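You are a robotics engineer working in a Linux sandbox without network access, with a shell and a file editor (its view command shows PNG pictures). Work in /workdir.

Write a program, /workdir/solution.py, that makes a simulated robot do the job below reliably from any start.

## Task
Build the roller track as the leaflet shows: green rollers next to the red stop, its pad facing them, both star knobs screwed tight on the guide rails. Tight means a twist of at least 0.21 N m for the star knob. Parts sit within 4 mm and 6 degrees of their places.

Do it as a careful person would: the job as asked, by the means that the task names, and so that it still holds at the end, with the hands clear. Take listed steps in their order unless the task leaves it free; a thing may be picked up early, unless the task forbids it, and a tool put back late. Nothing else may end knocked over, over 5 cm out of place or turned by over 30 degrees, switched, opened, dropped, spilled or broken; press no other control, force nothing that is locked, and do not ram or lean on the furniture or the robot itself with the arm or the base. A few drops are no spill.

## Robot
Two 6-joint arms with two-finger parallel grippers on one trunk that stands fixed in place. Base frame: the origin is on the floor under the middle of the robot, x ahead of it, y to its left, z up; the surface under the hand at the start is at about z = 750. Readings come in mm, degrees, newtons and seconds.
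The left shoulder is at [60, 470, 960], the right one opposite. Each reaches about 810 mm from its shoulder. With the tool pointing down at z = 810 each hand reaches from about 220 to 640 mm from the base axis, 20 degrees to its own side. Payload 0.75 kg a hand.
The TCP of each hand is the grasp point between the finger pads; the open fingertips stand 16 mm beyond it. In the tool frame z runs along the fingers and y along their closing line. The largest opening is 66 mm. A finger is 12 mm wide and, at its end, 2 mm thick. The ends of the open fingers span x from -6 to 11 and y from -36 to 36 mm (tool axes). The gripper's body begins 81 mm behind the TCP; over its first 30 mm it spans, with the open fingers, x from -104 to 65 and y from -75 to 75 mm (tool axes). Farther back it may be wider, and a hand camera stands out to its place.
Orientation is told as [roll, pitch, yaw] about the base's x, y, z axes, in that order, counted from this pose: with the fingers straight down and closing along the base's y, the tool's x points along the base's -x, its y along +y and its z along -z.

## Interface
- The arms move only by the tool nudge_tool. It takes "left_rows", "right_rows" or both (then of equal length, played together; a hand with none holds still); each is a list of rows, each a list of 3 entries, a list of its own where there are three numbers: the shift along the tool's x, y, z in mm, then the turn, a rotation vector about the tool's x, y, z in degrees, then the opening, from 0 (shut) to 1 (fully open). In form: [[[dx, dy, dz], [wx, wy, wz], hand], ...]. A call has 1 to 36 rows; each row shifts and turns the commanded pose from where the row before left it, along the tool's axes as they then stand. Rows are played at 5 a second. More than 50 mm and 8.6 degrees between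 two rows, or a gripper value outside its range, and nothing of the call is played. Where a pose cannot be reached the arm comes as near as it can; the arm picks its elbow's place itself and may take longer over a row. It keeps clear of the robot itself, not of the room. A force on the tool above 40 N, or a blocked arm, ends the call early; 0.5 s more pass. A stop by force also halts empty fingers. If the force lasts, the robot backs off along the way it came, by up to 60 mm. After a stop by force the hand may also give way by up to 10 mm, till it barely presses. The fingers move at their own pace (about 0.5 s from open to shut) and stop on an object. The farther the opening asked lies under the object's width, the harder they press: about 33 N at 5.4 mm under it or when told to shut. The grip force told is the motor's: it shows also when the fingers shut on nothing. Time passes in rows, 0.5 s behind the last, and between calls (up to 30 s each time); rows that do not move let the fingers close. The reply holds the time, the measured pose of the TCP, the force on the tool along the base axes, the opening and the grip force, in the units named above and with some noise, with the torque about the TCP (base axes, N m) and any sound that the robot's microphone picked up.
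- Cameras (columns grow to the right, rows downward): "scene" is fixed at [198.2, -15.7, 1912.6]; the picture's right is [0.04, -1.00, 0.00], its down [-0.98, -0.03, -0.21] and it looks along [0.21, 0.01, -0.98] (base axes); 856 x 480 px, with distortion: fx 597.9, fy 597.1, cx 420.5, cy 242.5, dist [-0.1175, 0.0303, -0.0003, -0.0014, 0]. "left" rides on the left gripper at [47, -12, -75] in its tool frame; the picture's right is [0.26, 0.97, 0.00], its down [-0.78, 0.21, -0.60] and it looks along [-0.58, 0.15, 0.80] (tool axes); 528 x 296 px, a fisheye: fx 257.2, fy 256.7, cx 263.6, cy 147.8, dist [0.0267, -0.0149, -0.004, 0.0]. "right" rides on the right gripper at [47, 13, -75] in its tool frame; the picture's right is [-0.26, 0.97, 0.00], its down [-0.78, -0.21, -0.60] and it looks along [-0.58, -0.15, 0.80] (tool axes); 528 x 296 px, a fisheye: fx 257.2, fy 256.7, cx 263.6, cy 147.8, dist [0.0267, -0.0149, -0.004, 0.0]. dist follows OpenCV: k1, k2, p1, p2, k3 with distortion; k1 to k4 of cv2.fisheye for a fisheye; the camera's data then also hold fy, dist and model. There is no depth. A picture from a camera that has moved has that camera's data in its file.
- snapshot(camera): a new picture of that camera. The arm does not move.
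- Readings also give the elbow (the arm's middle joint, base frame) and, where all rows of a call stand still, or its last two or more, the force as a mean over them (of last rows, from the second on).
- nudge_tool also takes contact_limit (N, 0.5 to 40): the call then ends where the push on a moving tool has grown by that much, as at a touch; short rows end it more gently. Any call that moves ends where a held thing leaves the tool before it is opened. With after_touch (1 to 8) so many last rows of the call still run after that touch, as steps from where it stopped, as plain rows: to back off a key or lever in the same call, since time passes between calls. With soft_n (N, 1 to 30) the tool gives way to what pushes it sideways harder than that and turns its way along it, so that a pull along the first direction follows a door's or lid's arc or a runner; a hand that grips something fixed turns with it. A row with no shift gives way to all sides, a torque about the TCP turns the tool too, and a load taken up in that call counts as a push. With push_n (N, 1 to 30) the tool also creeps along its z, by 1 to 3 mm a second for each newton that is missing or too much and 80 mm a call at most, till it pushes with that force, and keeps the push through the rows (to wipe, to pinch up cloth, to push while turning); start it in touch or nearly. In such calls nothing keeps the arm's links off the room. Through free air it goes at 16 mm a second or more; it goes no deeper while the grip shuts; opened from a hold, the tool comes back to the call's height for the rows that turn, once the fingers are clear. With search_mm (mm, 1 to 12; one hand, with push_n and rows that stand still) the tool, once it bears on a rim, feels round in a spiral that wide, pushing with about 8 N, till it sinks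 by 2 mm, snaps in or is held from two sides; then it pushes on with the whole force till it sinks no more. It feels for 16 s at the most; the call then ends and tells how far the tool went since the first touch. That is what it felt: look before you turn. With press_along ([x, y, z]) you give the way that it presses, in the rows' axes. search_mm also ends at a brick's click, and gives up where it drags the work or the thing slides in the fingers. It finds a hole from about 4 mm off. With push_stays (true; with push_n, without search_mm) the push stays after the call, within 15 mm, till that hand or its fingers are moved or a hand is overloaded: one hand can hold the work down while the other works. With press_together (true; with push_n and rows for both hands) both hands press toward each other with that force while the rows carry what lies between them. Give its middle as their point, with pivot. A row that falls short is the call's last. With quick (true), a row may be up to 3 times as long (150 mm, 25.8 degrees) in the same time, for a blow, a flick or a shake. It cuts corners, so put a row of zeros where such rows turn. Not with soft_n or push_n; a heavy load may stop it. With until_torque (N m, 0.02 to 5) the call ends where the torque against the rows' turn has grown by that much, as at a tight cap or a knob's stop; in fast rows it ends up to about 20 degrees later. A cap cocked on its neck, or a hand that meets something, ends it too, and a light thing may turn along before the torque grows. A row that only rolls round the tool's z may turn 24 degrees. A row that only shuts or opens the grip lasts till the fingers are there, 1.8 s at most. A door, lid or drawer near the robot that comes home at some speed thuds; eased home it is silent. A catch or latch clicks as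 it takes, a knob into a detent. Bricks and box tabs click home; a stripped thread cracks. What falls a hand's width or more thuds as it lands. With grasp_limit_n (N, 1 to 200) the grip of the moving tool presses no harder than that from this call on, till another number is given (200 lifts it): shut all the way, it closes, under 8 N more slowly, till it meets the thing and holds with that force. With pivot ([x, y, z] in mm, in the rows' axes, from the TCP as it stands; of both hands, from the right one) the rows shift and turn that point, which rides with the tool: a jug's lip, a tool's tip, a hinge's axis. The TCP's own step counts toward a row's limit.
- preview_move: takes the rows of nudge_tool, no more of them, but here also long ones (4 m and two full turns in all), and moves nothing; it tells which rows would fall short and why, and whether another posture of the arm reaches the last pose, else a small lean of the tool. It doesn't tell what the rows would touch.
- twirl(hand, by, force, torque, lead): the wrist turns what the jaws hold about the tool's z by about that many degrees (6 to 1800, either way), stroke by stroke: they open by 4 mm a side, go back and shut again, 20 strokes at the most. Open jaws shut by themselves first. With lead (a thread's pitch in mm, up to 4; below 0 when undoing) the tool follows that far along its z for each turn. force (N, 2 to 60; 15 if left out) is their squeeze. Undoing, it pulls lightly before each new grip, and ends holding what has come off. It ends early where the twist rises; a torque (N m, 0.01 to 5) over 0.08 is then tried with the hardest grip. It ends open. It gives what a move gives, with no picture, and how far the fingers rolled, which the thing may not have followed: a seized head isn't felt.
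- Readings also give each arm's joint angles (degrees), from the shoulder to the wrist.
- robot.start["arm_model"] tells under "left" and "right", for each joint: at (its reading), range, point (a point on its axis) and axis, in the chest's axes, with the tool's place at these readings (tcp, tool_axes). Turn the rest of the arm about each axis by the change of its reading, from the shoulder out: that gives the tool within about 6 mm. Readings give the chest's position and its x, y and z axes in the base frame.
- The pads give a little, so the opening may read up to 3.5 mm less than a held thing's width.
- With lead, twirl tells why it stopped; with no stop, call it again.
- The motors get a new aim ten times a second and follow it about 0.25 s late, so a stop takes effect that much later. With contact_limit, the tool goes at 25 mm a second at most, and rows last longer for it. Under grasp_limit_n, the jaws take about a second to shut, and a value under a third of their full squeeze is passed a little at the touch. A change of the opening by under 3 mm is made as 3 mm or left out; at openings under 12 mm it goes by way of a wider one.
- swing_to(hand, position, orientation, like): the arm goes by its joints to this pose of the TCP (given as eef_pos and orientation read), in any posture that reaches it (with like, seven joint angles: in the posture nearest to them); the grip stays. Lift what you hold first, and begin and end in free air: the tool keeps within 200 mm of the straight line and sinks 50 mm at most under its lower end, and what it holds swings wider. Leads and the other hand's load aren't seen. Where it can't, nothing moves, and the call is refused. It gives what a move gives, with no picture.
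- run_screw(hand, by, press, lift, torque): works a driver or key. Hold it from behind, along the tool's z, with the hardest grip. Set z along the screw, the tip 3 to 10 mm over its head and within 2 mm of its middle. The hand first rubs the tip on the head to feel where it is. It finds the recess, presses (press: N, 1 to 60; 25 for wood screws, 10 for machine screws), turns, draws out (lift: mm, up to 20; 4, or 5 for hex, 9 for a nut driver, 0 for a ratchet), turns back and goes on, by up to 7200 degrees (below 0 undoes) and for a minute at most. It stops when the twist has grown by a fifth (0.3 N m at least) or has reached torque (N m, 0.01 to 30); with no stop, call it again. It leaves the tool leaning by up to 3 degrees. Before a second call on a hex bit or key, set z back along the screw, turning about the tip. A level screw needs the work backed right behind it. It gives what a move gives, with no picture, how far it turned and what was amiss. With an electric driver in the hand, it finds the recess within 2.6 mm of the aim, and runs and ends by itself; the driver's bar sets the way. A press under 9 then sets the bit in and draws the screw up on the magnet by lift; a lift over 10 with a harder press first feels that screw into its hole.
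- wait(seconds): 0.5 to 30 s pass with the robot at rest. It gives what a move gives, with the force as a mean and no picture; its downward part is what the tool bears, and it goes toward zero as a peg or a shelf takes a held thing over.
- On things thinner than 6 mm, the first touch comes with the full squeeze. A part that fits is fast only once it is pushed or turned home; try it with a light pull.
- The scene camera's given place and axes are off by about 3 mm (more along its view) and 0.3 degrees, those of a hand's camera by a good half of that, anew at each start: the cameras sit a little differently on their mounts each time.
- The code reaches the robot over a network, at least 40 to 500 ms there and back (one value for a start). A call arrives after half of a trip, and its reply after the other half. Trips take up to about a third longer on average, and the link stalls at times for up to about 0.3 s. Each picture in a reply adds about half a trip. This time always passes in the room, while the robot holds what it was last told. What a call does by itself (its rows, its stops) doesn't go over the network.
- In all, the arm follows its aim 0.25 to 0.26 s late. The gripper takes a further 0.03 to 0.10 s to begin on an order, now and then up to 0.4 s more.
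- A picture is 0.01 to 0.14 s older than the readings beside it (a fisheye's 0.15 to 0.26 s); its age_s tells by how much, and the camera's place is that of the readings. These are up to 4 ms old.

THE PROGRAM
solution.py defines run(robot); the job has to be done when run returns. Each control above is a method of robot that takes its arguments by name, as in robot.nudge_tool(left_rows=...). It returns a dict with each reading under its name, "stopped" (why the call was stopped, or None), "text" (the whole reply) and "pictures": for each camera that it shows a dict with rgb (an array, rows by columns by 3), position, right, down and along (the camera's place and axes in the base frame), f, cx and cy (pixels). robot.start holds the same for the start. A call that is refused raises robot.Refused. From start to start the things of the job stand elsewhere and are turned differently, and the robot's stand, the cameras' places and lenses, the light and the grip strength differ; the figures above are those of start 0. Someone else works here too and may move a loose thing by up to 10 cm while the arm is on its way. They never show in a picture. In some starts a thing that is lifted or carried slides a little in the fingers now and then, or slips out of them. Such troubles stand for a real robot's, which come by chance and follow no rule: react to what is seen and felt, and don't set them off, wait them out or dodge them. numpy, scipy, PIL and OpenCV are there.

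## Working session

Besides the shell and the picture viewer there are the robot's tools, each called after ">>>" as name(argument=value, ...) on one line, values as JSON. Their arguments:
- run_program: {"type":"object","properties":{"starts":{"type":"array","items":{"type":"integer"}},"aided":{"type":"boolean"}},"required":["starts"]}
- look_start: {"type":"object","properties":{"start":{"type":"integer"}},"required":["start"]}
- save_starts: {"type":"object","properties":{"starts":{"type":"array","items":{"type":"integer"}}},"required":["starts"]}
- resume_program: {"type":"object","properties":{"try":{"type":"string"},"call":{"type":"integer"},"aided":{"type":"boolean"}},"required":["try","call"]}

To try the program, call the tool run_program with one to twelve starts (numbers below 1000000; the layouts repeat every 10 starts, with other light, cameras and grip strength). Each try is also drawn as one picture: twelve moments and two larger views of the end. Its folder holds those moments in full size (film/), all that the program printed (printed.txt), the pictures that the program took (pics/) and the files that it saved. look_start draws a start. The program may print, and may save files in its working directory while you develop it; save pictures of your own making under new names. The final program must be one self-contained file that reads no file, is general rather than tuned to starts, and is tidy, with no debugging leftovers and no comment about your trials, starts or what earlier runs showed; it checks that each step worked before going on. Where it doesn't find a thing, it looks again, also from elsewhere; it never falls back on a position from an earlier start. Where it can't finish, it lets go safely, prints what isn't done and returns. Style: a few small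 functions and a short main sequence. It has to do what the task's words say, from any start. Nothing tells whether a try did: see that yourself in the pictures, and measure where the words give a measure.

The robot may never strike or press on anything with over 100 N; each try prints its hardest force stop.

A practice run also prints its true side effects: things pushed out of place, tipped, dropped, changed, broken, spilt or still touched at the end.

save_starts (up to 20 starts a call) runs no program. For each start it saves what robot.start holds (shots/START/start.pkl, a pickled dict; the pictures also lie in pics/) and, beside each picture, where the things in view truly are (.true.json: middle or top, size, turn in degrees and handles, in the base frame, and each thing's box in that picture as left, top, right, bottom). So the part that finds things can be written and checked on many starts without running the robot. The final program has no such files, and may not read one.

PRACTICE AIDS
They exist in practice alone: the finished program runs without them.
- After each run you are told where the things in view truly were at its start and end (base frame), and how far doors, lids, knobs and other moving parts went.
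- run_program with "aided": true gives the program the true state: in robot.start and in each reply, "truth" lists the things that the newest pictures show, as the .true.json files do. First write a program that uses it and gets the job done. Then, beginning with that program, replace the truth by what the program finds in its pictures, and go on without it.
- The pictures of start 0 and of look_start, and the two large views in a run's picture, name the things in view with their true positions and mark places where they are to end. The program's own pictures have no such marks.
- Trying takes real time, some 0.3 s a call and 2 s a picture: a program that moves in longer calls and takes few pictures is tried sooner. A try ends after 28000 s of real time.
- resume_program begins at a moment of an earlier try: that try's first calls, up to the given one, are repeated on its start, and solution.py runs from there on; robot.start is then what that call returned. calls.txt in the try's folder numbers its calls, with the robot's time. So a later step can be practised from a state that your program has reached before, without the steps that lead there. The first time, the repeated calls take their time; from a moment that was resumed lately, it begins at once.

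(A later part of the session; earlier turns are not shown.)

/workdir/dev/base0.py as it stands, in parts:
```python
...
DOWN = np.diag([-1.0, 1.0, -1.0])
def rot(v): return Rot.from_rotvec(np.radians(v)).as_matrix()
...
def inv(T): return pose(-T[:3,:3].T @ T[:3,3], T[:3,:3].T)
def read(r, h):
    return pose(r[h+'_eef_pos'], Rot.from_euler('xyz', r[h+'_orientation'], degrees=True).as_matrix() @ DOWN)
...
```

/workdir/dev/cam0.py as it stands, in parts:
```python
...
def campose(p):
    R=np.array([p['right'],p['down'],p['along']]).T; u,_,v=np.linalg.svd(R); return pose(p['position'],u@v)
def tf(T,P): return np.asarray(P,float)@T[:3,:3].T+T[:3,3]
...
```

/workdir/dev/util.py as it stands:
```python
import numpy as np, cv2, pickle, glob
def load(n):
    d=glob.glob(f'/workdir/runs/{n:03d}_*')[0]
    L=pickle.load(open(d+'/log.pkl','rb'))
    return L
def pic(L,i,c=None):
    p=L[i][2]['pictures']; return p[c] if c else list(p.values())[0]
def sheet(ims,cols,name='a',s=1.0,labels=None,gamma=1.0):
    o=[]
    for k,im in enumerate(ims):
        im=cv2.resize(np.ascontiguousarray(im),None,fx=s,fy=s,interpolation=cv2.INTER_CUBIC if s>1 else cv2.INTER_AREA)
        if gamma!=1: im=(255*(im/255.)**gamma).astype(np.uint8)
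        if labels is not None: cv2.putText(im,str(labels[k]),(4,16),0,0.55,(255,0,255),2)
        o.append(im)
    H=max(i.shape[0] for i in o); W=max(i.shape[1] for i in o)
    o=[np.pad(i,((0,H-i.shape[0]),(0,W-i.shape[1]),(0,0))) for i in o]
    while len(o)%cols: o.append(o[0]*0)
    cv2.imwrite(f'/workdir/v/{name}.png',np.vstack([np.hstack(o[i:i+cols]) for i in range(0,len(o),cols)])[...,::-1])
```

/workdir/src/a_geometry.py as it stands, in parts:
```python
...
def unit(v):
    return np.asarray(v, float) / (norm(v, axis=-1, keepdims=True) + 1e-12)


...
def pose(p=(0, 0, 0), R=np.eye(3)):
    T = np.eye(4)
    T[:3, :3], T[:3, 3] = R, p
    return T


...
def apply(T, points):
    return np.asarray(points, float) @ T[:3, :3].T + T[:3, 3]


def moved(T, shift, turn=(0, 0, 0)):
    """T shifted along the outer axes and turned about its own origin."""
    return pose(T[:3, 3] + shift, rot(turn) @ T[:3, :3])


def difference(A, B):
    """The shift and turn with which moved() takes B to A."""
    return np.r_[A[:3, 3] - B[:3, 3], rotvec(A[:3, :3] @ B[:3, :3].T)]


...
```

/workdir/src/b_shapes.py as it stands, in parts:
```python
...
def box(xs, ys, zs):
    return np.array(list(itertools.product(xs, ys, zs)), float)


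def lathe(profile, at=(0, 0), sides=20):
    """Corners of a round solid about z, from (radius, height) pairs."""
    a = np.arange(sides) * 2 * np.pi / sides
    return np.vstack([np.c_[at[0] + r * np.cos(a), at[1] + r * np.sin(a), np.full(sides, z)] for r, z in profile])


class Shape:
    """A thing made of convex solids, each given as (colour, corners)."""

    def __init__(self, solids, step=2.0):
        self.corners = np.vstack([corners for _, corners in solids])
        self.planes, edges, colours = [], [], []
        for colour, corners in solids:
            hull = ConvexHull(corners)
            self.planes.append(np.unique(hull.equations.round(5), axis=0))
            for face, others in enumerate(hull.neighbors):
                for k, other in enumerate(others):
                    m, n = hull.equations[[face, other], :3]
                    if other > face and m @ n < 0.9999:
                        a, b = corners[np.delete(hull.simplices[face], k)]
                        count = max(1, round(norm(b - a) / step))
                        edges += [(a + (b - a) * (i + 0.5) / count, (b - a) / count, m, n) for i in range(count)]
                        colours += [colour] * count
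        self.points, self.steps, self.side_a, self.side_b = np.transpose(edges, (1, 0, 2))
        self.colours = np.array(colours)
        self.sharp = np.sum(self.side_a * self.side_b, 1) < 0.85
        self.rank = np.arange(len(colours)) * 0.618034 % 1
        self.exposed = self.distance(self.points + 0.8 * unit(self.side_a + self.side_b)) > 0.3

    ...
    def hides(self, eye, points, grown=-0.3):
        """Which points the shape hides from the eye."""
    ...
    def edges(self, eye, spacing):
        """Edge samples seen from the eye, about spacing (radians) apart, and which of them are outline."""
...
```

View /workdir/v/a.png

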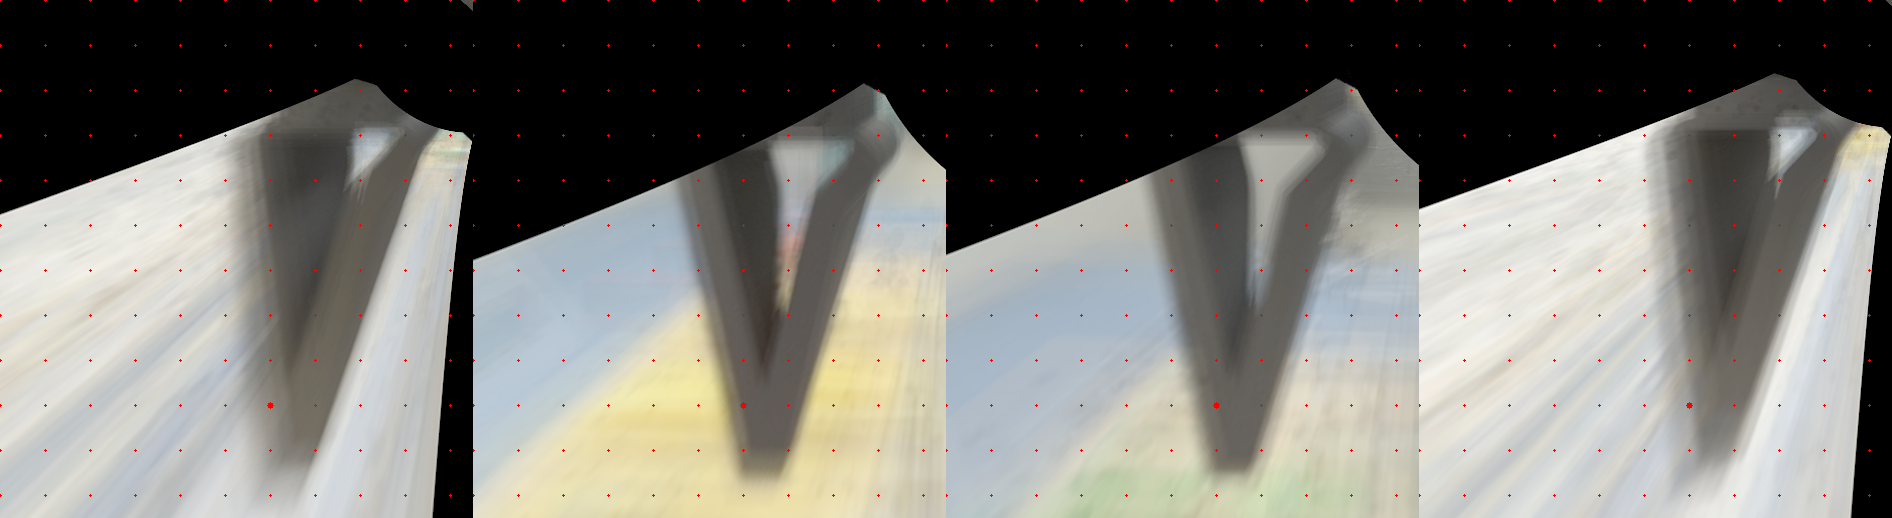

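```bash
cd /workdir/src && cat > d_vision.py <<'E'
# ---------------------------------------------------------------- pictures

# Weights on log(rgb) that rise when a thing of that colour is entered.
TINTS = {"blue": (-1, 0, 1), "yellow": (0.5, 0.5, -1), "red": (1, -1, 0), "green": (-0.5, 1, -0.5),
         "dark": (-0.2, -0.2, -0.2), "wood": (1, 0, -1), "steel": (0, 0, 0)}


class Thing:
    """A shape at a pose, with the doubt about that pose (shift and turn, in the outer axes or in given ones)."""

    def __init__(self, shape, T, doubt=0.0, axes=np.eye(3)):
        self.shape, self.T, self.doubt, self.axes = shape, T, np.ones(6) * doubt, axes
        self.support = self.samples = 0
        self.weight = np.zeros((6, 6))


class View:
    """A picture; its camera sits at mount on a carrier whose pose is T."""

    def __init__(self, picture, T=None, mount=np.eye(4), doubt=0.0):
        self.lens, self.mount, self.doubt, self.axes = picture, mount, np.ones(6) * doubt, np.eye(3)
        self.T = camera_pose(picture) if T is None else T
        self.rgb = cv2.GaussianBlur(picture["rgb"].astype(np.float32), (0, 0), 0.7)
        self.free = np.zeros(self.rgb.shape[:2], np.uint8)
        self.free[2:-2, 2:-2] = 1
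        if picture["model"] == "fisheye":
            rows, columns = np.indices(self.free.shape)
            self.free[np.hypot(columns - picture["cx"], rows - picture["cy"]) > 1.07 * picture["f"]] = 0

    @property
    def camera(self):
        return self.T @ self.mount

    @property
    def eye(self):
        return self.camera[:3, 3]

    def project(self, points):
        x, y, z = np.moveaxis(apply(inv(self.camera), points), -1, 0)
        k = self.lens["dist"]
        if self.lens["model"] == "fisheye":
            r = np.hypot(x, y) + 1e-9
            t = np.minimum(np.arctan2(r, z), 1.5)
            s = t * np.polyval([k[3], k[2], k[1], k[0], 1], t * t) / r
            a, b = x * s, y * s
        else:
            z = np.maximum(z, 0.6 * np.hypot(x, y))
            x, y = x / z, y / z
            r2 = x * x + y * y
            s = np.polyval([k[4], k[1], k[0], 1], r2)
            a = x * s + 2 * k[2] * x * y + k[3] * (r2 + 2 * x * x)
            b = y * s + 2 * k[3] * x * y + k[2] * (r2 + 2 * y * y)
        return np.stack([a * self.lens["f"] + self.lens["cx"], b * self.lens["fy"] + self.lens["cy"]], -1)

    def rays(self, pixels):
        c = self.lens
        K = np.array([[c["f"], 0, c["cx"]], [0, c["fy"], c["cy"]], [0, 0, 1]])
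        undo = cv2.fisheye.undistortPoints if c["model"] == "fisheye" else cv2.undistortPoints
        flat = undo(np.array(pixels, float).reshape(-1, 1, 2), K, np.array(c["dist"], float)).reshape(-1, 2)
        return unit(np.c_[flat, np.ones(len(flat))]) @ self.camera[:3, :3].T

    def on_level(self, pixels, z):
        rays = self.rays(pixels)
        return self.eye + rays * (z - self.eye[2]) / np.minimum(rays[:, 2:], -1e-3)

    def silhouette(self, shape, T, grown=0):
        mask = np.zeros(self.free.shape, np.uint8)
        pixels = (self.project(apply(T, shape.points)) * 8).astype(np.int32)
        for part in np.split(pixels, shape.splits):
            cv2.fillConvexPoly(mask, cv2.convexHull(part), 1, shift=3)
        return cv2.dilate(mask, np.ones((2 * grown + 1,) * 2, np.uint8)) > 0

    def cover(self, shape, T, grown=3):
        self.free[self.silhouette(shape, T, grown)] = 0


def camera_pose(picture):
    u, _, v = np.linalg.svd(np.array([picture["right"], picture["down"], picture["along"]]).T)
    return pose(picture["position"], u @ v)


def sample(image, pixels):
    """Image values at pixels (any leading shape); 0 outside."""
    flat = pixels.reshape(-1, 2).astype(np.float32)
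    grid = np.pad(flat, ((0, 512 - len(flat) % 512), (0, 0))).reshape(-1, 512, 2)
    values = cv2.remap(image, grid, None, cv2.INTER_LINEAR)
    return values.reshape((-1,) + image.shape[2:])[:len(flat)].reshape(pixels.shape[:-1] + image.shape[2:])


class Matches:
    """The picture's edges that lie within reach pixels across each visible edge sample of a thing."""

    def __init__(self, view, thing, others, reach):
        self.view, self.thing, shape = view, thing, thing.shape
        seen, outline = shape.edges(apply(inv(thing.T), view.eye), shape.spacing / view.lens["f"])
        points = apply(thing.T, shape.points[seen])
        keep = sample(view.free, view.project(points)) > 0
        for other in others:
            if other is not thing:
                keep[keep] = ~other.shape.hides(apply(inv(other.T), view.eye), apply(inv(other.T), points[keep]), -1)
        seen, outline, points = seen[keep], outline[keep], points[keep]
        self.points, self.pixels = shape.points[seen], view.project(points)
        along = unit(view.project(apply(thing.T, self.points + 0.1 * shape.steps[seen])) - self.pixels)
        outward = view.project(apply(thing.T, self.points + 0.1 * (shape.side_a + shape.side_b)[seen])) - self.pixels
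        across = along[:, ::-1] * [1, -1]
        self.across = across * np.where(np.sum(across * outward, 1) < 0, -1, 1)[:, None]
        tint = np.array([TINTS[c] for c in shape.colours[seen]]).reshape(-1, 3) * outline[:, None]
        self.offsets, self.strengths = self.peaks(along, tint, int(reach) + 3)

    def peaks(self, along, tint, half):
        steps = np.arange(-half, half + 1.0)
        line = self.pixels[:, None] + steps[:, None] * self.across[:, None]
        rgb = sum(sample(self.view.rgb, line + k * along[:, None]) for k in (-1, 0, 1)) / 3
        slope = norm(rgb[:, 2:] - rgb[:, :-2], axis=2)
        before, here, after = slope[:, :-2], slope[:, 1:-1], slope[:, 2:]
        shade = np.einsum("nsc,nc->ns", np.log(rgb + 12), tint)
        entering = np.clip(0.1 + (shade[:, :-4] - shade[:, 4:]) / 0.12, 0, 1)
        strength = here ** 2 / (here ** 2 + 14 ** 2) * np.where(tint.any(1)[:, None], entering, 0.7)
        strength *= (here >= before) & (here > after) & (sample(self.view.free, line[:, 2:-2]) > 0)
        offset = steps[2:-2] + np.clip(0.5 * (after - before) / np.maximum(2 * here - before - after, 1e-6), -1, 1)
        best = np.argsort(-strength, axis=1)[:, :4]
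        return np.take_along_axis(offset, best, 1), np.take_along_axis(strength, best, 1) ** 2

    def pull(self, blur):
        """Each sample's place, its pixel gradient in space, its way to the picture's edge, and a weight."""
        points = apply(self.thing.T, self.points)
        pixels = self.view.project(points[:, None] + 0.01 * np.eye(4, 3, -1))
        here = np.einsum("nkc,nc->nk", pixels - self.pixels[:, None], self.across)
        gaps = self.offsets - here[:, :1]
        shares = self.strengths * np.exp(-0.5 * (gaps / blur) ** 2)
        total = shares.sum(1) + 1e-9
        return points, (here[:, 1:] - here[:, :1]) * 100, (shares * gaps).sum(1) / total, total / (total + 0.15)


def fit(views, things, reach=8.0, blockers=()):
    """Moves views and things, each within its doubt, until the things' edges lie on the pictures' edges."""
    bodies = list(views) + list(things)
    priors = [b.T for b in bodies]
    while True:
        matches = [Matches(v, t, list(things) + list(blockers), reach) for v in views for t in things]
        for blur in np.array([0.5, 0.42, 0.35, 0.3]) * max(reach, 2.6):
            fit_step(bodies, priors, matches, blur)
        if reach < 2.6:
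            break
        reach *= 0.55
    for thing in things:
        weights = np.concatenate([m.pull(0.8)[3] for m in matches if m.thing is thing])
        thing.samples, thing.support = len(weights), weights.sum() / (len(weights) + 3) / 0.85


def fit_step(bodies, priors, matches, blur):
    H, g = np.zeros((6 * len(bodies),) * 2), np.zeros(6 * len(bodies))
    for m in matches:
        points, gradient, gap, weight = m.pull(blur)
        J = np.zeros((len(points), len(g)))
        for body, sign in ((m.thing, 1), (m.view, -1)):
            i = 6 * bodies.index(body)
            J[:, i:i + 6] = sign * np.c_[gradient, np.radians(np.cross(points - body.T[:3, 3], gradient))]
        H += J.T * weight @ J / max(blur, 1.0) ** 2
        g += J.T @ (weight * gap) / max(blur, 1.0) ** 2
    for i, (body, prior) in enumerate(zip(bodies, priors)):
        s, axes = slice(6 * i, 6 * i + 6), np.kron(np.eye(2), body.axes)
        body.weight = H[s, s].copy()
        stiffness = axes / (body.doubt + 1e-4) ** 2 @ axes.T
        H[s, s] += stiffness
        g[s] += stiffness @ difference(prior, body.T)
    for body, step in zip(bodies, np.linalg.solve(H, g).reshape(-1, 6)):
        body.T = moved(body.T, step[:3], step[3:])


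E
python - <<'E'
s=open('/workdir/src/b_shapes.py').read()
s=s.replace("def __init__(self, solids, step=2.0):\n","def __init__(self, solids, step=1.0, spacing=3.0):\n        self.spacing, self.splits = spacing, []\n")
s=s.replace("""                        colours += [colour] * count
""","""                        colours += [colour] * count
            self.splits.append(len(colours))
        self.splits.pop()
""")
open('/workdir/src/b_shapes.py','w').write(s)
E
cd ../dev; cat > S.py <<'E'
# loads the source parts into this namespace
import glob,sys,pickle,json,time
for _f in sorted(glob.glob('/workdir/src/[a-z]_*.py')): exec(compile(open(_f).read(),_f,'exec'))
from util import *
np.set_printoptions(suppress=True,linewidth=200,precision=2)
def rd(r,h): return pose(r[h+'_eef_pos'], Rotation.from_euler('xyz', r[h+'_orientation'], degrees=True).as_matrix() @ DOWN)
def start(s): return pickle.load(open(f'/workdir/shots/{s}/start.pkl','rb'))
def draw(view,things,s=2.0,gamma=0.8,blockers=()):
    im=cv2.resize(view.lens['rgb'],None,fx=s,fy=s,interpolation=cv2.INTER_CUBIC); im=(255*(im/255.)**gamma).astype(np.uint8)
    cs,_=cv2.findContours(cv2.resize(view.free,None,fx=s,fy=s),cv2.RETR_LIST,cv2.CHAIN_APPROX_NONE); cv2.drawContours(im,cs,-1,(0,160,160),1)
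    for t in things:
        m=Matches(view,t,list(things)+list(blockers),2); w=m.pull(0.8)[3]
        for p,k in zip(m.pixels,w):
            cv2.circle(im,tuple((((p+.5)*s-.5)*8).astype(int)),8,(0,255,0) if k>0.4 else (255,0,0),-1,cv2.LINE_AA,3)
    return im
E
cat > fing.py <<'E'
from S import *
from scipy.optimize import least_squares
NOM=np.array([[-0.2558,-0.776,-0.5765,47.15],[0.9667,-0.2053,-0.1527,12.4],[0,-0.5964,0.8027,-75.2],[0,0,0,1]])
def nom(h):
    M=NOM.copy()
    if h=='left': M=np.diag([1,-1,1,1])@M@np.diag([-1,1,1,1]); M[2,3]=-76.4
    u,_,v=np.linalg.svd(M[:3,:3]); M[:3,:3]=u@v
    return M
def finger(q,s):
    x0,x1,zt,t,xa,xb,ya,xc,cx,cz,r,yb,y0=q
    wedge=np.array([[x0,0,zt],[x1,0,zt],[x0,t,zt],[x1,t,zt],[xa,0,-60],[xb,0,-60],[xa,ya,-60],[xb,ya,-60]])
    b=lathe([(r,y0),(r,yb)],(cx,cz),28)[:,[0,2,1]]
    return Shape([('dark',wedge*[1,s,1]),('dark',b*[1,s,1]),('dark',box((xa,cx),(y0,yb),(-80,-60))*[1,s,1])],step=0.6)
q0=np.array([-0.5,8.5,16,2,-16.5,29,20,0,24,-58,9,20,0.])
if __name__=='__main__':
    L=load(4); ims=[]
    for h,I in(('right',[77,81,85]),('left',[91,95,99])):
        for i in I:
            v=View(pic(L,i),np.eye(4),nom(h),[2,2,2,.3,.3,.3]); o=L[i-1][2][h+'_opening']
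            th=[Thing(finger(q0,s),pose([0,s*o/2,0])) for s in(1,-1)]
            t=time.time();fit([v],th,10); print(difference(v.T,np.eye(4)),[t.support for t in th],time.time()-t); ims.append(draw(v,th,1.2))
    sheet(ims,3)
E
python fing.py
```

```text
[ 1.61 -2.   -0.2  -2.05  0.31 -1.56] [np.float64(0.41401612801135973), np.float64(0.3371871844858989)] 0.05851888656616211
[ 0.77 -0.16  0.33 -0.28  0.57  1.36] [np.float64(0.3514458461449879), np.float64(0.3498988483294835)] 0.05774235725402832
[ 0.38 -0.64  2.01 -0.14  0.92  0.65] [np.float64(0.3151958389074922), np.float64(0.46748127128748457)] 0.0522005558013916
[ 0.85  1.6   1.55 -0.36 -0.07 -0.58] [np.float64(0.4709242505687733), np.float64(0.18247311984746256)] 0.05789756774902344
[ 0.13  1.87  2.44 -1.06  0.52 -2.29] [np.float64(0.37171839832566483), np.float64(0.30690927490622266)] 0.061888694763183594
[ 0.38  2.85  3.19 -1.03  0.76 -0.8 ] [np.float64(0.5459855478036747), np.float64(0.2999917856614894)] 0.0487515926361084
```

View /workdir/v/a.png

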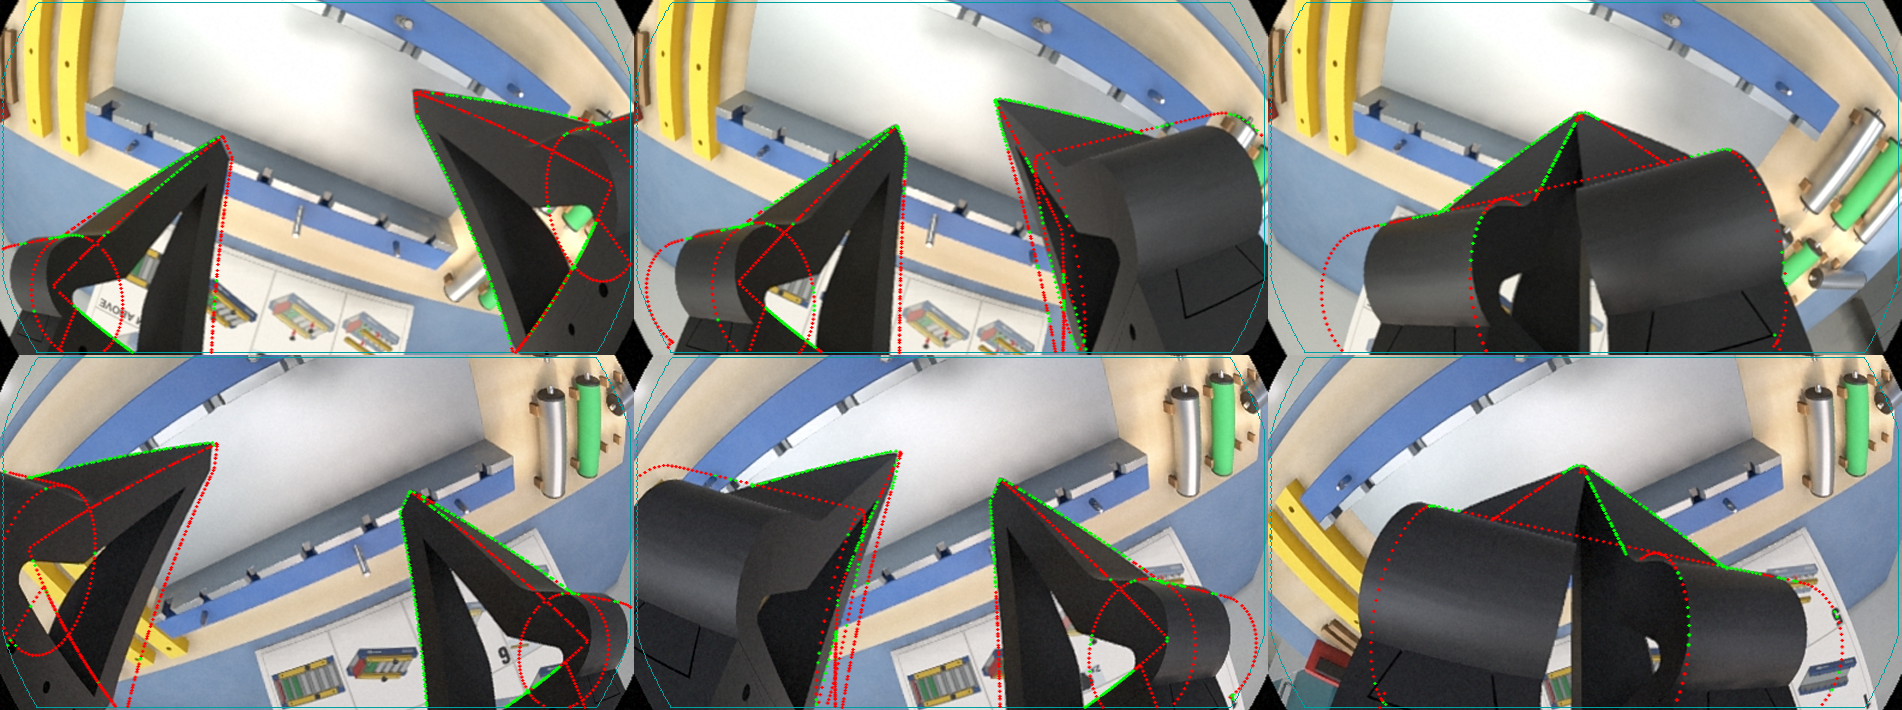

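```bash
cd /workdir/dev; cat > refine.py <<'E'
from S import *
from scipy.spatial import cKDTree
def refine(make,q,problems,sq=3.0,reaches=(8,6,4,3,2.5,2.5),verbose=True):
    """make(q)->dict name->Shape ; problems: list of (views, [(name,Thing)], priors) ; joint GN on q and poses"""
    q=np.array(q,float); q0=q.copy(); sq=np.ones(len(q))*sq
    for reach in reaches:
        sh=make(q); D={n:[] for n in sh}; trees={n:cKDTree(s.points) for n,s in sh.items()}
        for j in range(len(q)):
            e=np.zeros(len(q)); e[j]=0.05; s2=make(q+e)
            for n,s in sh.items():
                t=s2[n]; _,k=cKDTree(np.c_[t.points,5*(t.side_a+t.side_b)]).query(np.c_[s.points,5*(s.side_a+s.side_b)])
                d=t.points[k]-s.points; u=unit(t.steps[k]); d-=u*np.sum(d*u,1)[:,None]; d[norm(d,axis=1)>0.3]=0; D[n].append(d/0.05)
        D={n:np.stack(d,-1) for n,d in D.items()}
        Hq=np.diag(1/sq**2); gq=(q0-q)/sq**2; back=[]; sup=[]; rs=[]
        for views,things,priors in problems:
            for n,t in things: t.shape=sh[n]
            T=[t for _,t in things]; bodies=views+T; N=6*len(bodies); H=np.zeros((N+len(q),)*2); g=np.zeros(N+len(q))
            for v in views:
                for n,t in things:
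                    m=Matches(v,t,T,reach)
                    if not len(m.points): continue
                    P,G,gap,w=m.pull(reach*0.4); J=np.zeros((len(P),N+len(q)))
                    for b,s in((t,1),(v,-1)):
                        i=6*bodies.index(b); J[:,i:i+6]=s*np.c_[G,np.radians(np.cross(P-b.T[:3,3],G))]
                    J[:,N:]=np.einsum('nc,ncj->nj',G@t.T[:3,:3],D[n][trees[n].query(m.points)[1]])
                    H+=J.T*w@J; g+=J.T@(w*gap); sup.append(w); rs.append(gap)
            for i,(b,p) in enumerate(zip(bodies,priors)):
                s=slice(6*i,6*i+6); A=np.kron(np.eye(2),b.axes); K=A/(b.doubt+1e-4)**2@A.T; H[s,s]+=K; g[s]+=K@difference(p,b.T)
            Hi=np.linalg.inv(H[:N,:N]); Hq+=H[N:,N:]-H[N:,:N]@Hi@H[:N,N:]; gq+=g[N:]-H[N:,:N]@Hi@g[:N]; back.append((bodies,Hi,H[:N,N:],g[:N]))
        dq=np.linalg.solve(Hq,gq); q+=dq
        for bodies,Hi,B,g in back:
            for b,st in zip(bodies,(Hi@(g-B@dq)).reshape(-1,6)): b.T=moved(b.T,st[:3],st[3:])
        w=np.concatenate(sup); r=np.concatenate(rs)
    if verbose: print(q,'sup %.2f rms %.2f'%(w.mean(),np.sqrt((w*r*r).sum()/w.sum()))); print(' sd',np.sqrt(np.diag(np.linalg.inv(Hq))))
    sh=make(q)
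    for views,things,_ in problems:
        for n,t in things: t.shape=sh[n]
    return q
def problem(views,things): return (views,things,[b.T for b in views+[t for _,t in things]])
E
cat > fing2.py <<'E'
from refine import *
from fing import nom
def finger(q,s):
    x0,x1,zt,t,xa,xb,ya,al,cx,cz,r,yb,y0,xo=q
    wedge=np.array([[x0,0,0],[x1,0,0],[x0,t,0],[x1,t,0],[xa,0,-76],[xb,0,-76],[xa,ya,-76],[xb,ya,-76]])
    b=lathe([(r,0),(r,yb)],(cx,cz),28)[:,[0,2,1]]
    T=pose([0,y0,zt],rot([al,0,0]))
    return Shape([('dark',apply(T,c)*[1,s,1]) for c in (wedge,b,box((xa,xo),(0,yb),(-100,-76)))],step=0.6)
make=lambda q:{s:finger(q,s) for s in(1,-1)}
q=np.array([-0.5,8.5,16,1.5,-26,27,16,5,20,-71,10,16,0.,20])
L=load(4); P=[]
for h,I in(('right',[77,79,81,83,85]),('left',[91,93,95,97,99])):
    for i in I:
        o=L[i-1][2][h+'_opening']
        P.append(problem([View(pic(L,i),pose(nom(h)[:3,3]),pose(R=nom(h)[:3,:3]),[.3,.3,.3,.05,.05,.05])],[(s,Thing(None,pose([0,s*o/2,0]))) for s in(1,-1)]))
q=refine(make,q,P,reaches=(25,20,16,12,12,8,8,6,4,3))
sheet([draw(p[0][0],[t for _,t in p[1]],1.2) for p in [P[i] for i in(0,2,4,5,7,9)]],3)
for p in P: p[0][0].doubt[:]=[1,1,1,.1,.1,.1]
for st in range(20):
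    for h in('right','left'):
        P.append(problem([View(start(st)['pictures'][h],pose(nom(h)[:3,3]),pose(R=nom(h)[:3,:3]),[1,1,1,.1,.1,.1])],[(s,Thing(None,pose([0,s*33,0]))) for s in(1,-1)]))
q=refine(make,q,P,reaches=(12,10,8,6,4,3,3,2.5,2.5))
for p in P[:22]: print(difference(p[0][0].T,p[2][0]))
sheet([draw(p[0][0],[t for _,t in p[1]],1.2) for p in [P[i] for i in(0,2,4,5,7,9)]],3)
E
time python fing2.py
```

```text
[ -2.61   7.62  16.79  -0.66 -23.62  29.74  10.49   3.64  19.77 -70.92   8.49  18.76   0.66  20.13] sup 0.39 rms 1.11
 sd [0.16 0.11 0.1  0.14 0.14 0.1  0.08 0.03 0.1  0.02 0.02 0.04 0.04 0.11]
[ -1.6    7.85  18.67  -0.3  -25.63  29.67   6.55   4.23  19.74 -70.84   8.47  18.92   0.76  19.86] sup 0.41 rms 0.76
 sd [0.15 0.14 0.14 0.05 0.15 0.14 0.04 0.04 0.14 0.01 0.01 0.04 0.05 0.14]
[ 0.86 -0.47 -0.11 -0.06 -0.06 -0.07]
[ 0.95 -0.96 -0.07 -0.33 -0.19 -0.28]
[ 0.89 -1.27 -0.01 -0.59 -0.01 -0.38]
[ 0.7  -1.16  0.4  -0.38 -0.17 -0.39]
[ 1.4  -0.37 -0.32  0.19 -0.24 -0.04]
[-0.03  2.56  2.82 -0.2   0.01  0.25]
[-0.25  2.87  2.89  0.08  0.    0.21]
[-0.15  3.21  2.99  0.25  0.09  0.44]
[ 0.49 -1.62  1.73 -1.52  0.04 -1.13]
[ 0.3   2.45  2.72 -0.46 -0.14  0.01]
[ 0.85 -0.51 -0.14 -0.07 -0.04 -0.08]
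[-0.05  2.58  2.83 -0.18  0.02  0.25]
[ 0.23  0.14 -0.35 -0.12  0.06  0.31]
[ 2.14  0.1  -0.04  0.07  0.1  -0.04]
[ 0.78 -0.67 -0.39 -0.02  0.   -0.07]
[-0.89  0.63 -0.02  0.05 -0.08  0.14]
[ 0.89  1.07 -1.99 -0.17 -0.03 -0.16]
[-1.98 -0.79  0.9   0.19 -0.27 -0.01]
[-0.16  1.2   0.27 -0.08 -0.1  -0.17]
[ 0.14  0.08 -0.52  0.11  0.04  0.1 ]
[ 1.1  -1.33 -2.11 -0.   -0.   -0.19]
[-1.63  0.72 -0.65  0.05 -0.06  0.28]
real	0m14.996s
user	0m14.909s
sys	0m0.252s
```

View /workdir/v/a.png

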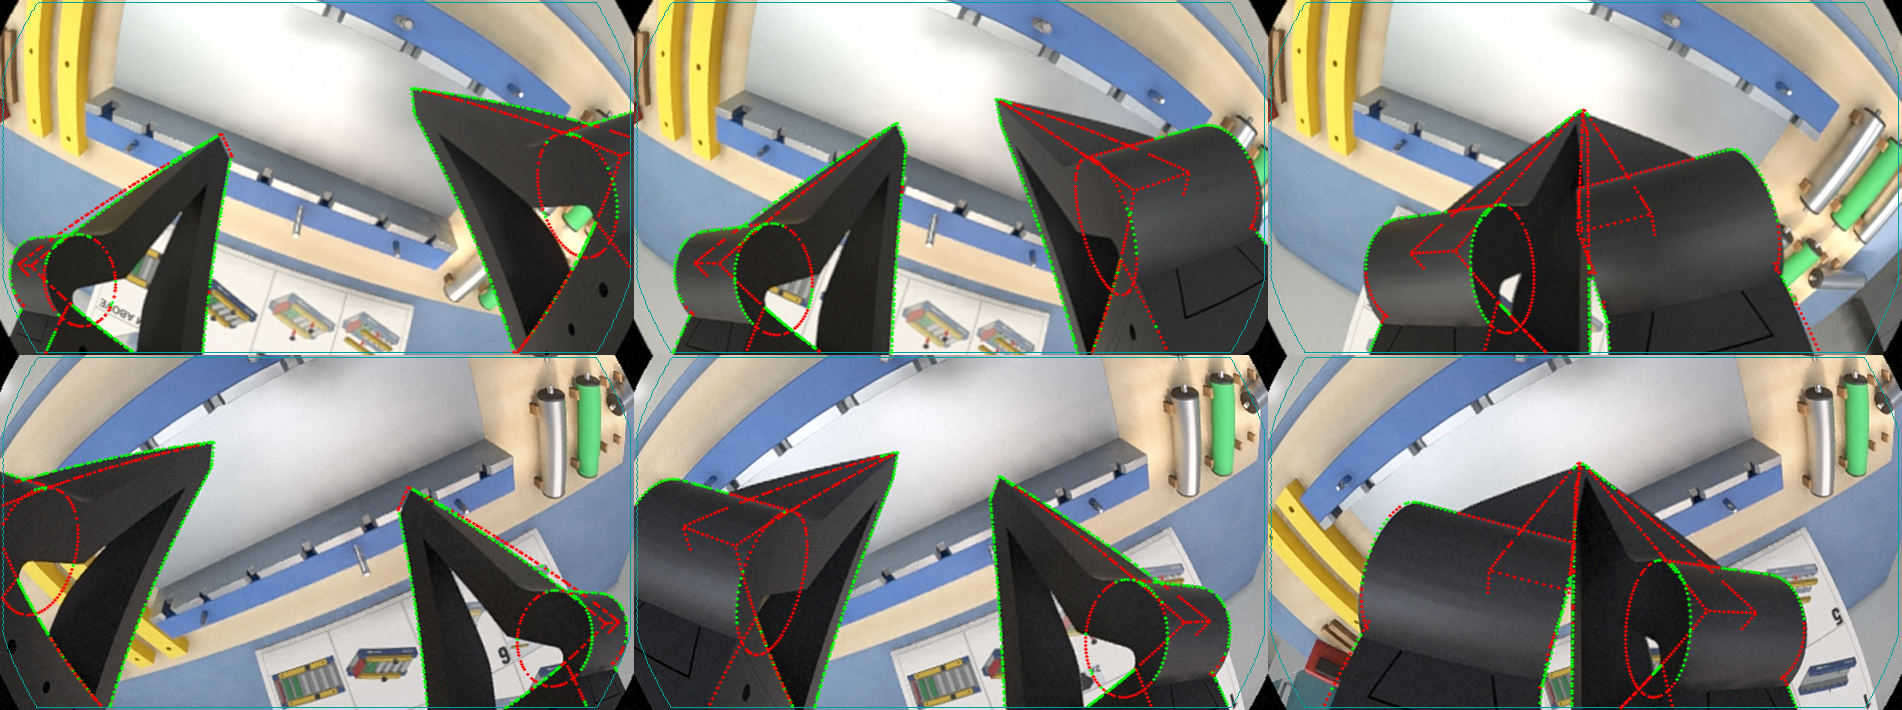

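```bash
cd /workdir/dev; sed -i 's/^q=np.array.*/q=np.array([-3,6,16,1.5,-24,20,19,4.2,19.7,-70,8.5,18.9,0.5,20])/; s/reaches=(25,20,16,12,12,8,8,6,4,3)/reaches=(16,16,12,12,8,8,6,4,3)/; s/\[.3,.3,.3,.05,.05,.05\]/[1,1,1,.1,.1,.1]/' fing2.py; python fing2.py
```

```text
[  1.29   8.5   16.72  -0.1  -23.75  20.84  30.15   4.94  19.43 -70.91   8.39  20.77  -1.38  18.83] sup 0.39 rms 1.26
 sd [0.36 0.31 0.32 0.09 0.33 0.31 0.08 0.05 0.31 0.02 0.03 0.05 0.08 0.31]
[  3.58   8.81  18.14  -0.6  -23.63  20.88  32.55   5.33  20.1  -70.99   8.29  20.21  -1.81  19.59] sup 0.40 rms 0.79
 sd [0.16 0.14 0.14 0.06 0.15 0.14 0.06 0.04 0.14 0.01 0.01 0.04 0.06 0.14]
[ 0.89 -0.99 -0.02 -0.   -0.06 -0.2 ]
[ 0.81 -1.25  0.22 -0.02 -0.06 -0.29]
[ 0.49 -1.45  0.62 -0.02  0.03 -0.17]
[ 0.76  0.58  0.32  0.45 -0.03  0.23]
[ 1.29 -0.04 -0.28 -0.05  0.09  0.05]
[-0.08  3.03  2.88 -0.18  0.    0.32]
[-0.21  3.33  3.1  -0.05  0.06  0.41]
[ 0.05  1.28  2.82 -0.48 -0.06 -0.11]
[ 0.29  0.17  2.59 -0.78 -0.16 -0.5 ]
[ 0.22  2.14  2.65 -0.06  0.24  0.01]
[ 0.89 -1.06 -0.03 -0.03 -0.05 -0.23]
[0.01 2.7  2.43 0.09 0.05 0.19]
[ 1.13 -1.26 -1.39  0.25 -0.15 -0.13]
[2.25 0.76 0.08 0.09 0.11 0.14]
[ 0.76 -1.1  -0.27  0.07  0.   -0.16]
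[-1.15  0.97  0.11 -0.01 -0.09  0.14]
[ 0.87  0.64 -1.86 -0.   -0.03 -0.28]
[-2.26 -0.37  1.04  0.14 -0.34 -0.03]
[-0.24  0.7   0.38  0.03 -0.09 -0.3 ]
[-0.02  0.44 -0.36  0.01  0.02  0.13]
[ 0.9  -1.71 -2.01  0.09  0.08 -0.26]
[-1.93  1.05 -0.48 -0.02 -0.12  0.25]
```

View /workdir/v/a.png

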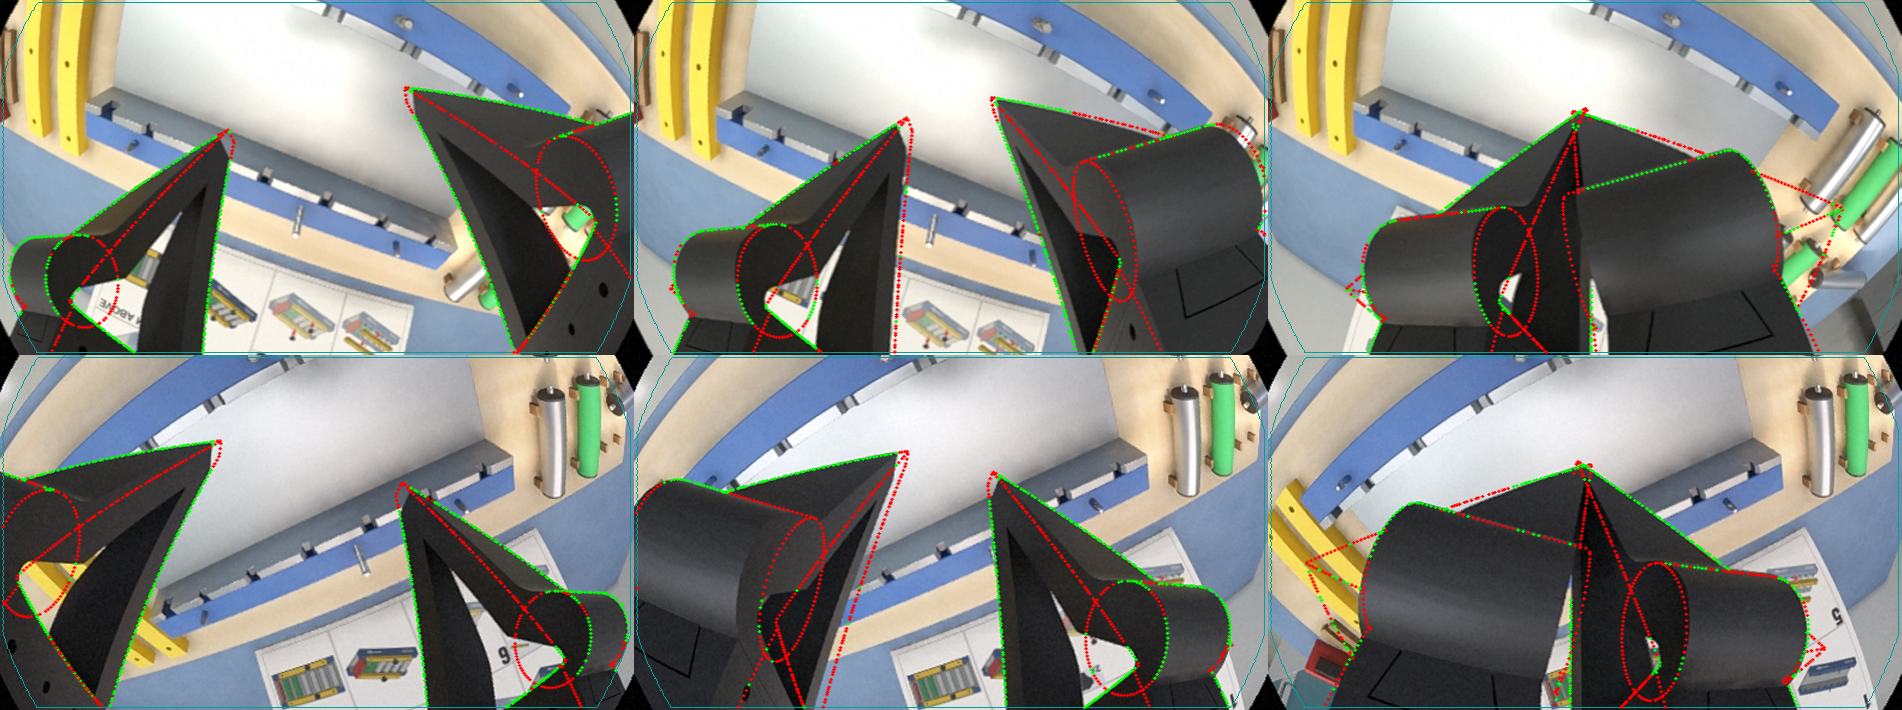

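```bash
cd /workdir/dev; python - <<'E'
s=open('fing2.py').read()
a=s.index('def finger'); b=s.index('make=')
s=s[:a]+'''def finger(q,s):
    x0,x1,zt,y0,xa,ya,xb,xc,yc,al,cx,cz,r,yi,yb,xo=q
    wedge=np.array([[x0,y0,zt],[x1,y0,zt],[x0,y0+1.5,zt],[x1,y0+1.5,zt],[xa,ya,-52],[19,ya,-52],[xa,yc,-52],[xc,yc,-52]])
    T=pose([0,0,cz],rot([al,0,0]))
    b=apply(T,lathe([(r,yi),(r,yb)],(cx,0),28)[:,[0,2,1]])
    return Shape([('dark',c*[1,s,1]) for c in (wedge,b,apply(T,box((xa,xo),(yi,yb),(-30,3))))],step=0.6)
'''+s[b:]
import re
s=re.sub(r'\nq=np.array.*','\nq=np.array([-2,7,16,0,-22,5,19,17,23,4.5,19.7,-54,8.4,6,24.5,19.5])',s,1)
s=s.replace("(16,16,12,12,8,8,6,4,3)","(16,16,12,12,8,8,6,4,3),sq=1.0")
open('fing2.py','w').write(s)
E
python fing2.py
```

```text
[ -4.9    5.74  17.11   0.47 -25.98   5.57  19.    17.1   37.5    3.97  16.69 -51.36   8.63   5.52  26.09  16.5 ] sup 0.39 rms 1.03
 sd [0.14 0.11 0.19 0.04 0.1  0.04 1.   0.07 0.13 0.07 0.06 0.04 0.03 0.03 0.08 0.06]
[ -1.75   8.62  16.5    0.07 -23.98   5.71  19.    20.55  36.32   4.12  18.47 -49.57   8.22   5.73  28.9   16.29] sup 0.37 rms 0.74
 sd [0.07 0.06 0.1  0.03 0.05 0.03 3.   0.04 0.11 0.05 0.04 0.03 0.02 0.03 0.07 0.04]
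[ 0.59 -0.67  1.51 -0.18 -0.09 -0.17]
[ 0.04 -0.37  2.02 -0.05  0.18 -0.05]
[0.35 0.15 1.65 0.18 0.07 0.09]
[-0.07  2.16  2.06  0.91  0.24  0.84]
[ 2.19  2.2  -0.15  0.17 -0.07  0.33]
[-0.33  2.7   4.35 -0.1  -0.04  0.27]
[-0.45  2.92  4.46  0.02  0.07  0.32]
[-0.39  2.25  4.46 -0.31  0.04  0.12]
[-0.52 -1.16  4.79 -1.7   0.01 -1.1 ]
[ 1.07  0.31  3.03 -0.24  0.02 -0.17]
[ 0.56 -0.54  1.33 -0.15 -0.03 -0.12]
[-0.24  2.81  2.77 -0.02  0.18  0.31]
[ 0.41 -0.53 -0.34 -0.17  0.03  0.03]
[2.11 0.31 1.46 0.14 0.02 0.08]
[ 0.58 -0.74  1.   -0.12 -0.06 -0.1 ]
[-1.36  0.58  1.09  0.03 -0.09  0.13]
[ 0.47  0.99 -0.53 -0.2   0.03 -0.24]
[-2.71 -0.68  1.17  0.37 -0.05 -0.08]
[-0.53  1.2   1.62 -0.13 -0.09 -0.23]
[-0.22  0.01  0.78  0.05  0.    0.11]
[ 0.63 -1.31 -0.87 -0.02  0.1  -0.22]
[-2.15  0.78  0.17  0.1  -0.07  0.28]<stdin>:11: DeprecationWarning: 'count' is passed as positional argument
```

View /workdir/v/a.png

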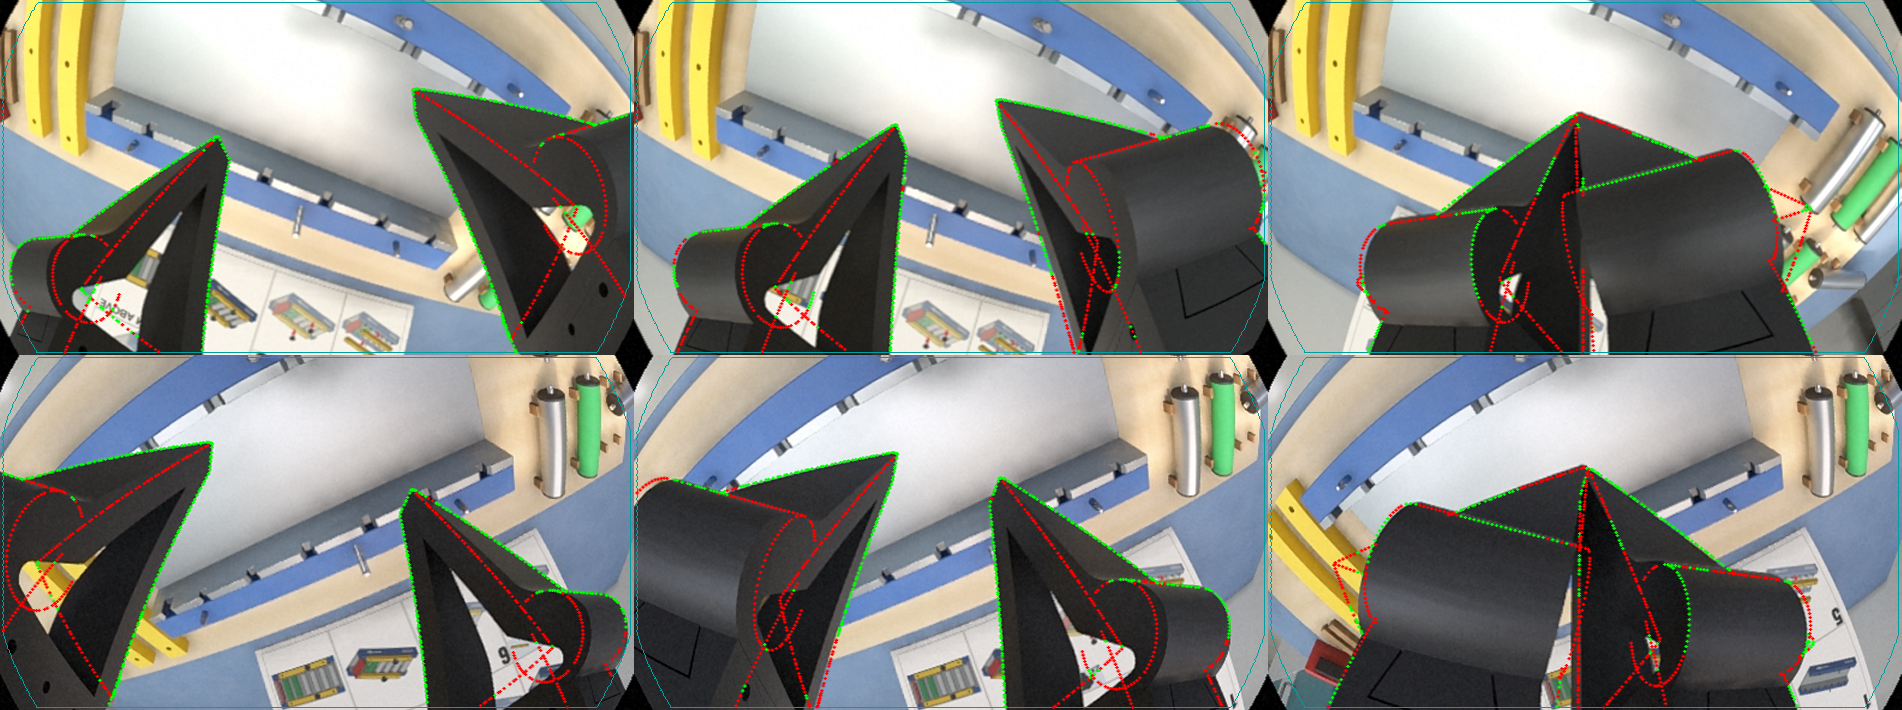

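```bash
cd /workdir/dev; python - <<'E'
from refine import *
from fing import nom
from scipy.optimize import least_squares
L=load(4)
O={'A':[(33,621,134),(-33,328,206),(16.5,545,150),(-16.5,393,187)],'B':[(33,622,172),(-33,343,238),(-16.5,408,226)],'H':[(33,660,200),(-33,309,277),(16.5,574,217),(-16.5,384,259),(-1e-6,464,249)],
'h':[(33,905,434),(-33,123,526),(16.5,747,498)],'J':[(-33,80,475),(16.5,758,422),(-16.5,177,485),(1e-6,486,475),(-1e-6,330,489)],'K':[(-33,35,466),(16.5,935,352),(-16.5,88,476),(1e-6,770,418),(-1e-6,168,486)]}
v=View(pic(L,77),np.eye(4),nom('right'))
def res(x):
    v.T=pose([0.8,x[0],0]); o=[]
    for k,n in enumerate(O):
        for y,a,b in O[n]:
            P=x[2+3*k:5+3*k]*[1,np.sign(y),1]+[0,y+(np.sign(y)*x[1] if abs(y)<1 else 0),0]; o+=list(v.project(P)-((np.array([a,b])+.5)/1.8-.5))
    return np.array(o)
s=least_squares(res,np.r_[0,0,np.tile([5,5,-20],6)]); print(s.x[:2],dict(zip(O,s.x[2:].reshape(-1,3)))); print(s.fun)
E
```

```text
[-0.4  -0.98] {'A': array([ 8.64,  0.38, 15.2 ]), 'B': array([ 0.4 , -0.61, 12.8 ]), 'H': array([ 1.46,  2.75, -2.26]), 'h': array([ 12.59,   7.56, -62.96]), 'J': array([ 21.07,   6.82, -60.88]), 'K': array([ 18.91,  26.68, -59.86])}
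[-0.08  0.37 -0.38 -0.51  0.21  0.15  0.24 -0.05  0.8   1.39 -0.18  0.38  0.31 -2.03  0.61  0.47  0.78  0.47  1.59  0.81 -1.12  1.3   1.87 -3.79  0.12 -0.17  0.09  0.21 -0.08 -0.    1.37 -0.25 -3.44
 -0.22 -4.02  0.05  1.76  0.9   0.11  0.02 -0.45  0.13  0.32 -0.04 -1.63 -0.08  0.34 -0.34  2.32  0.21]
```

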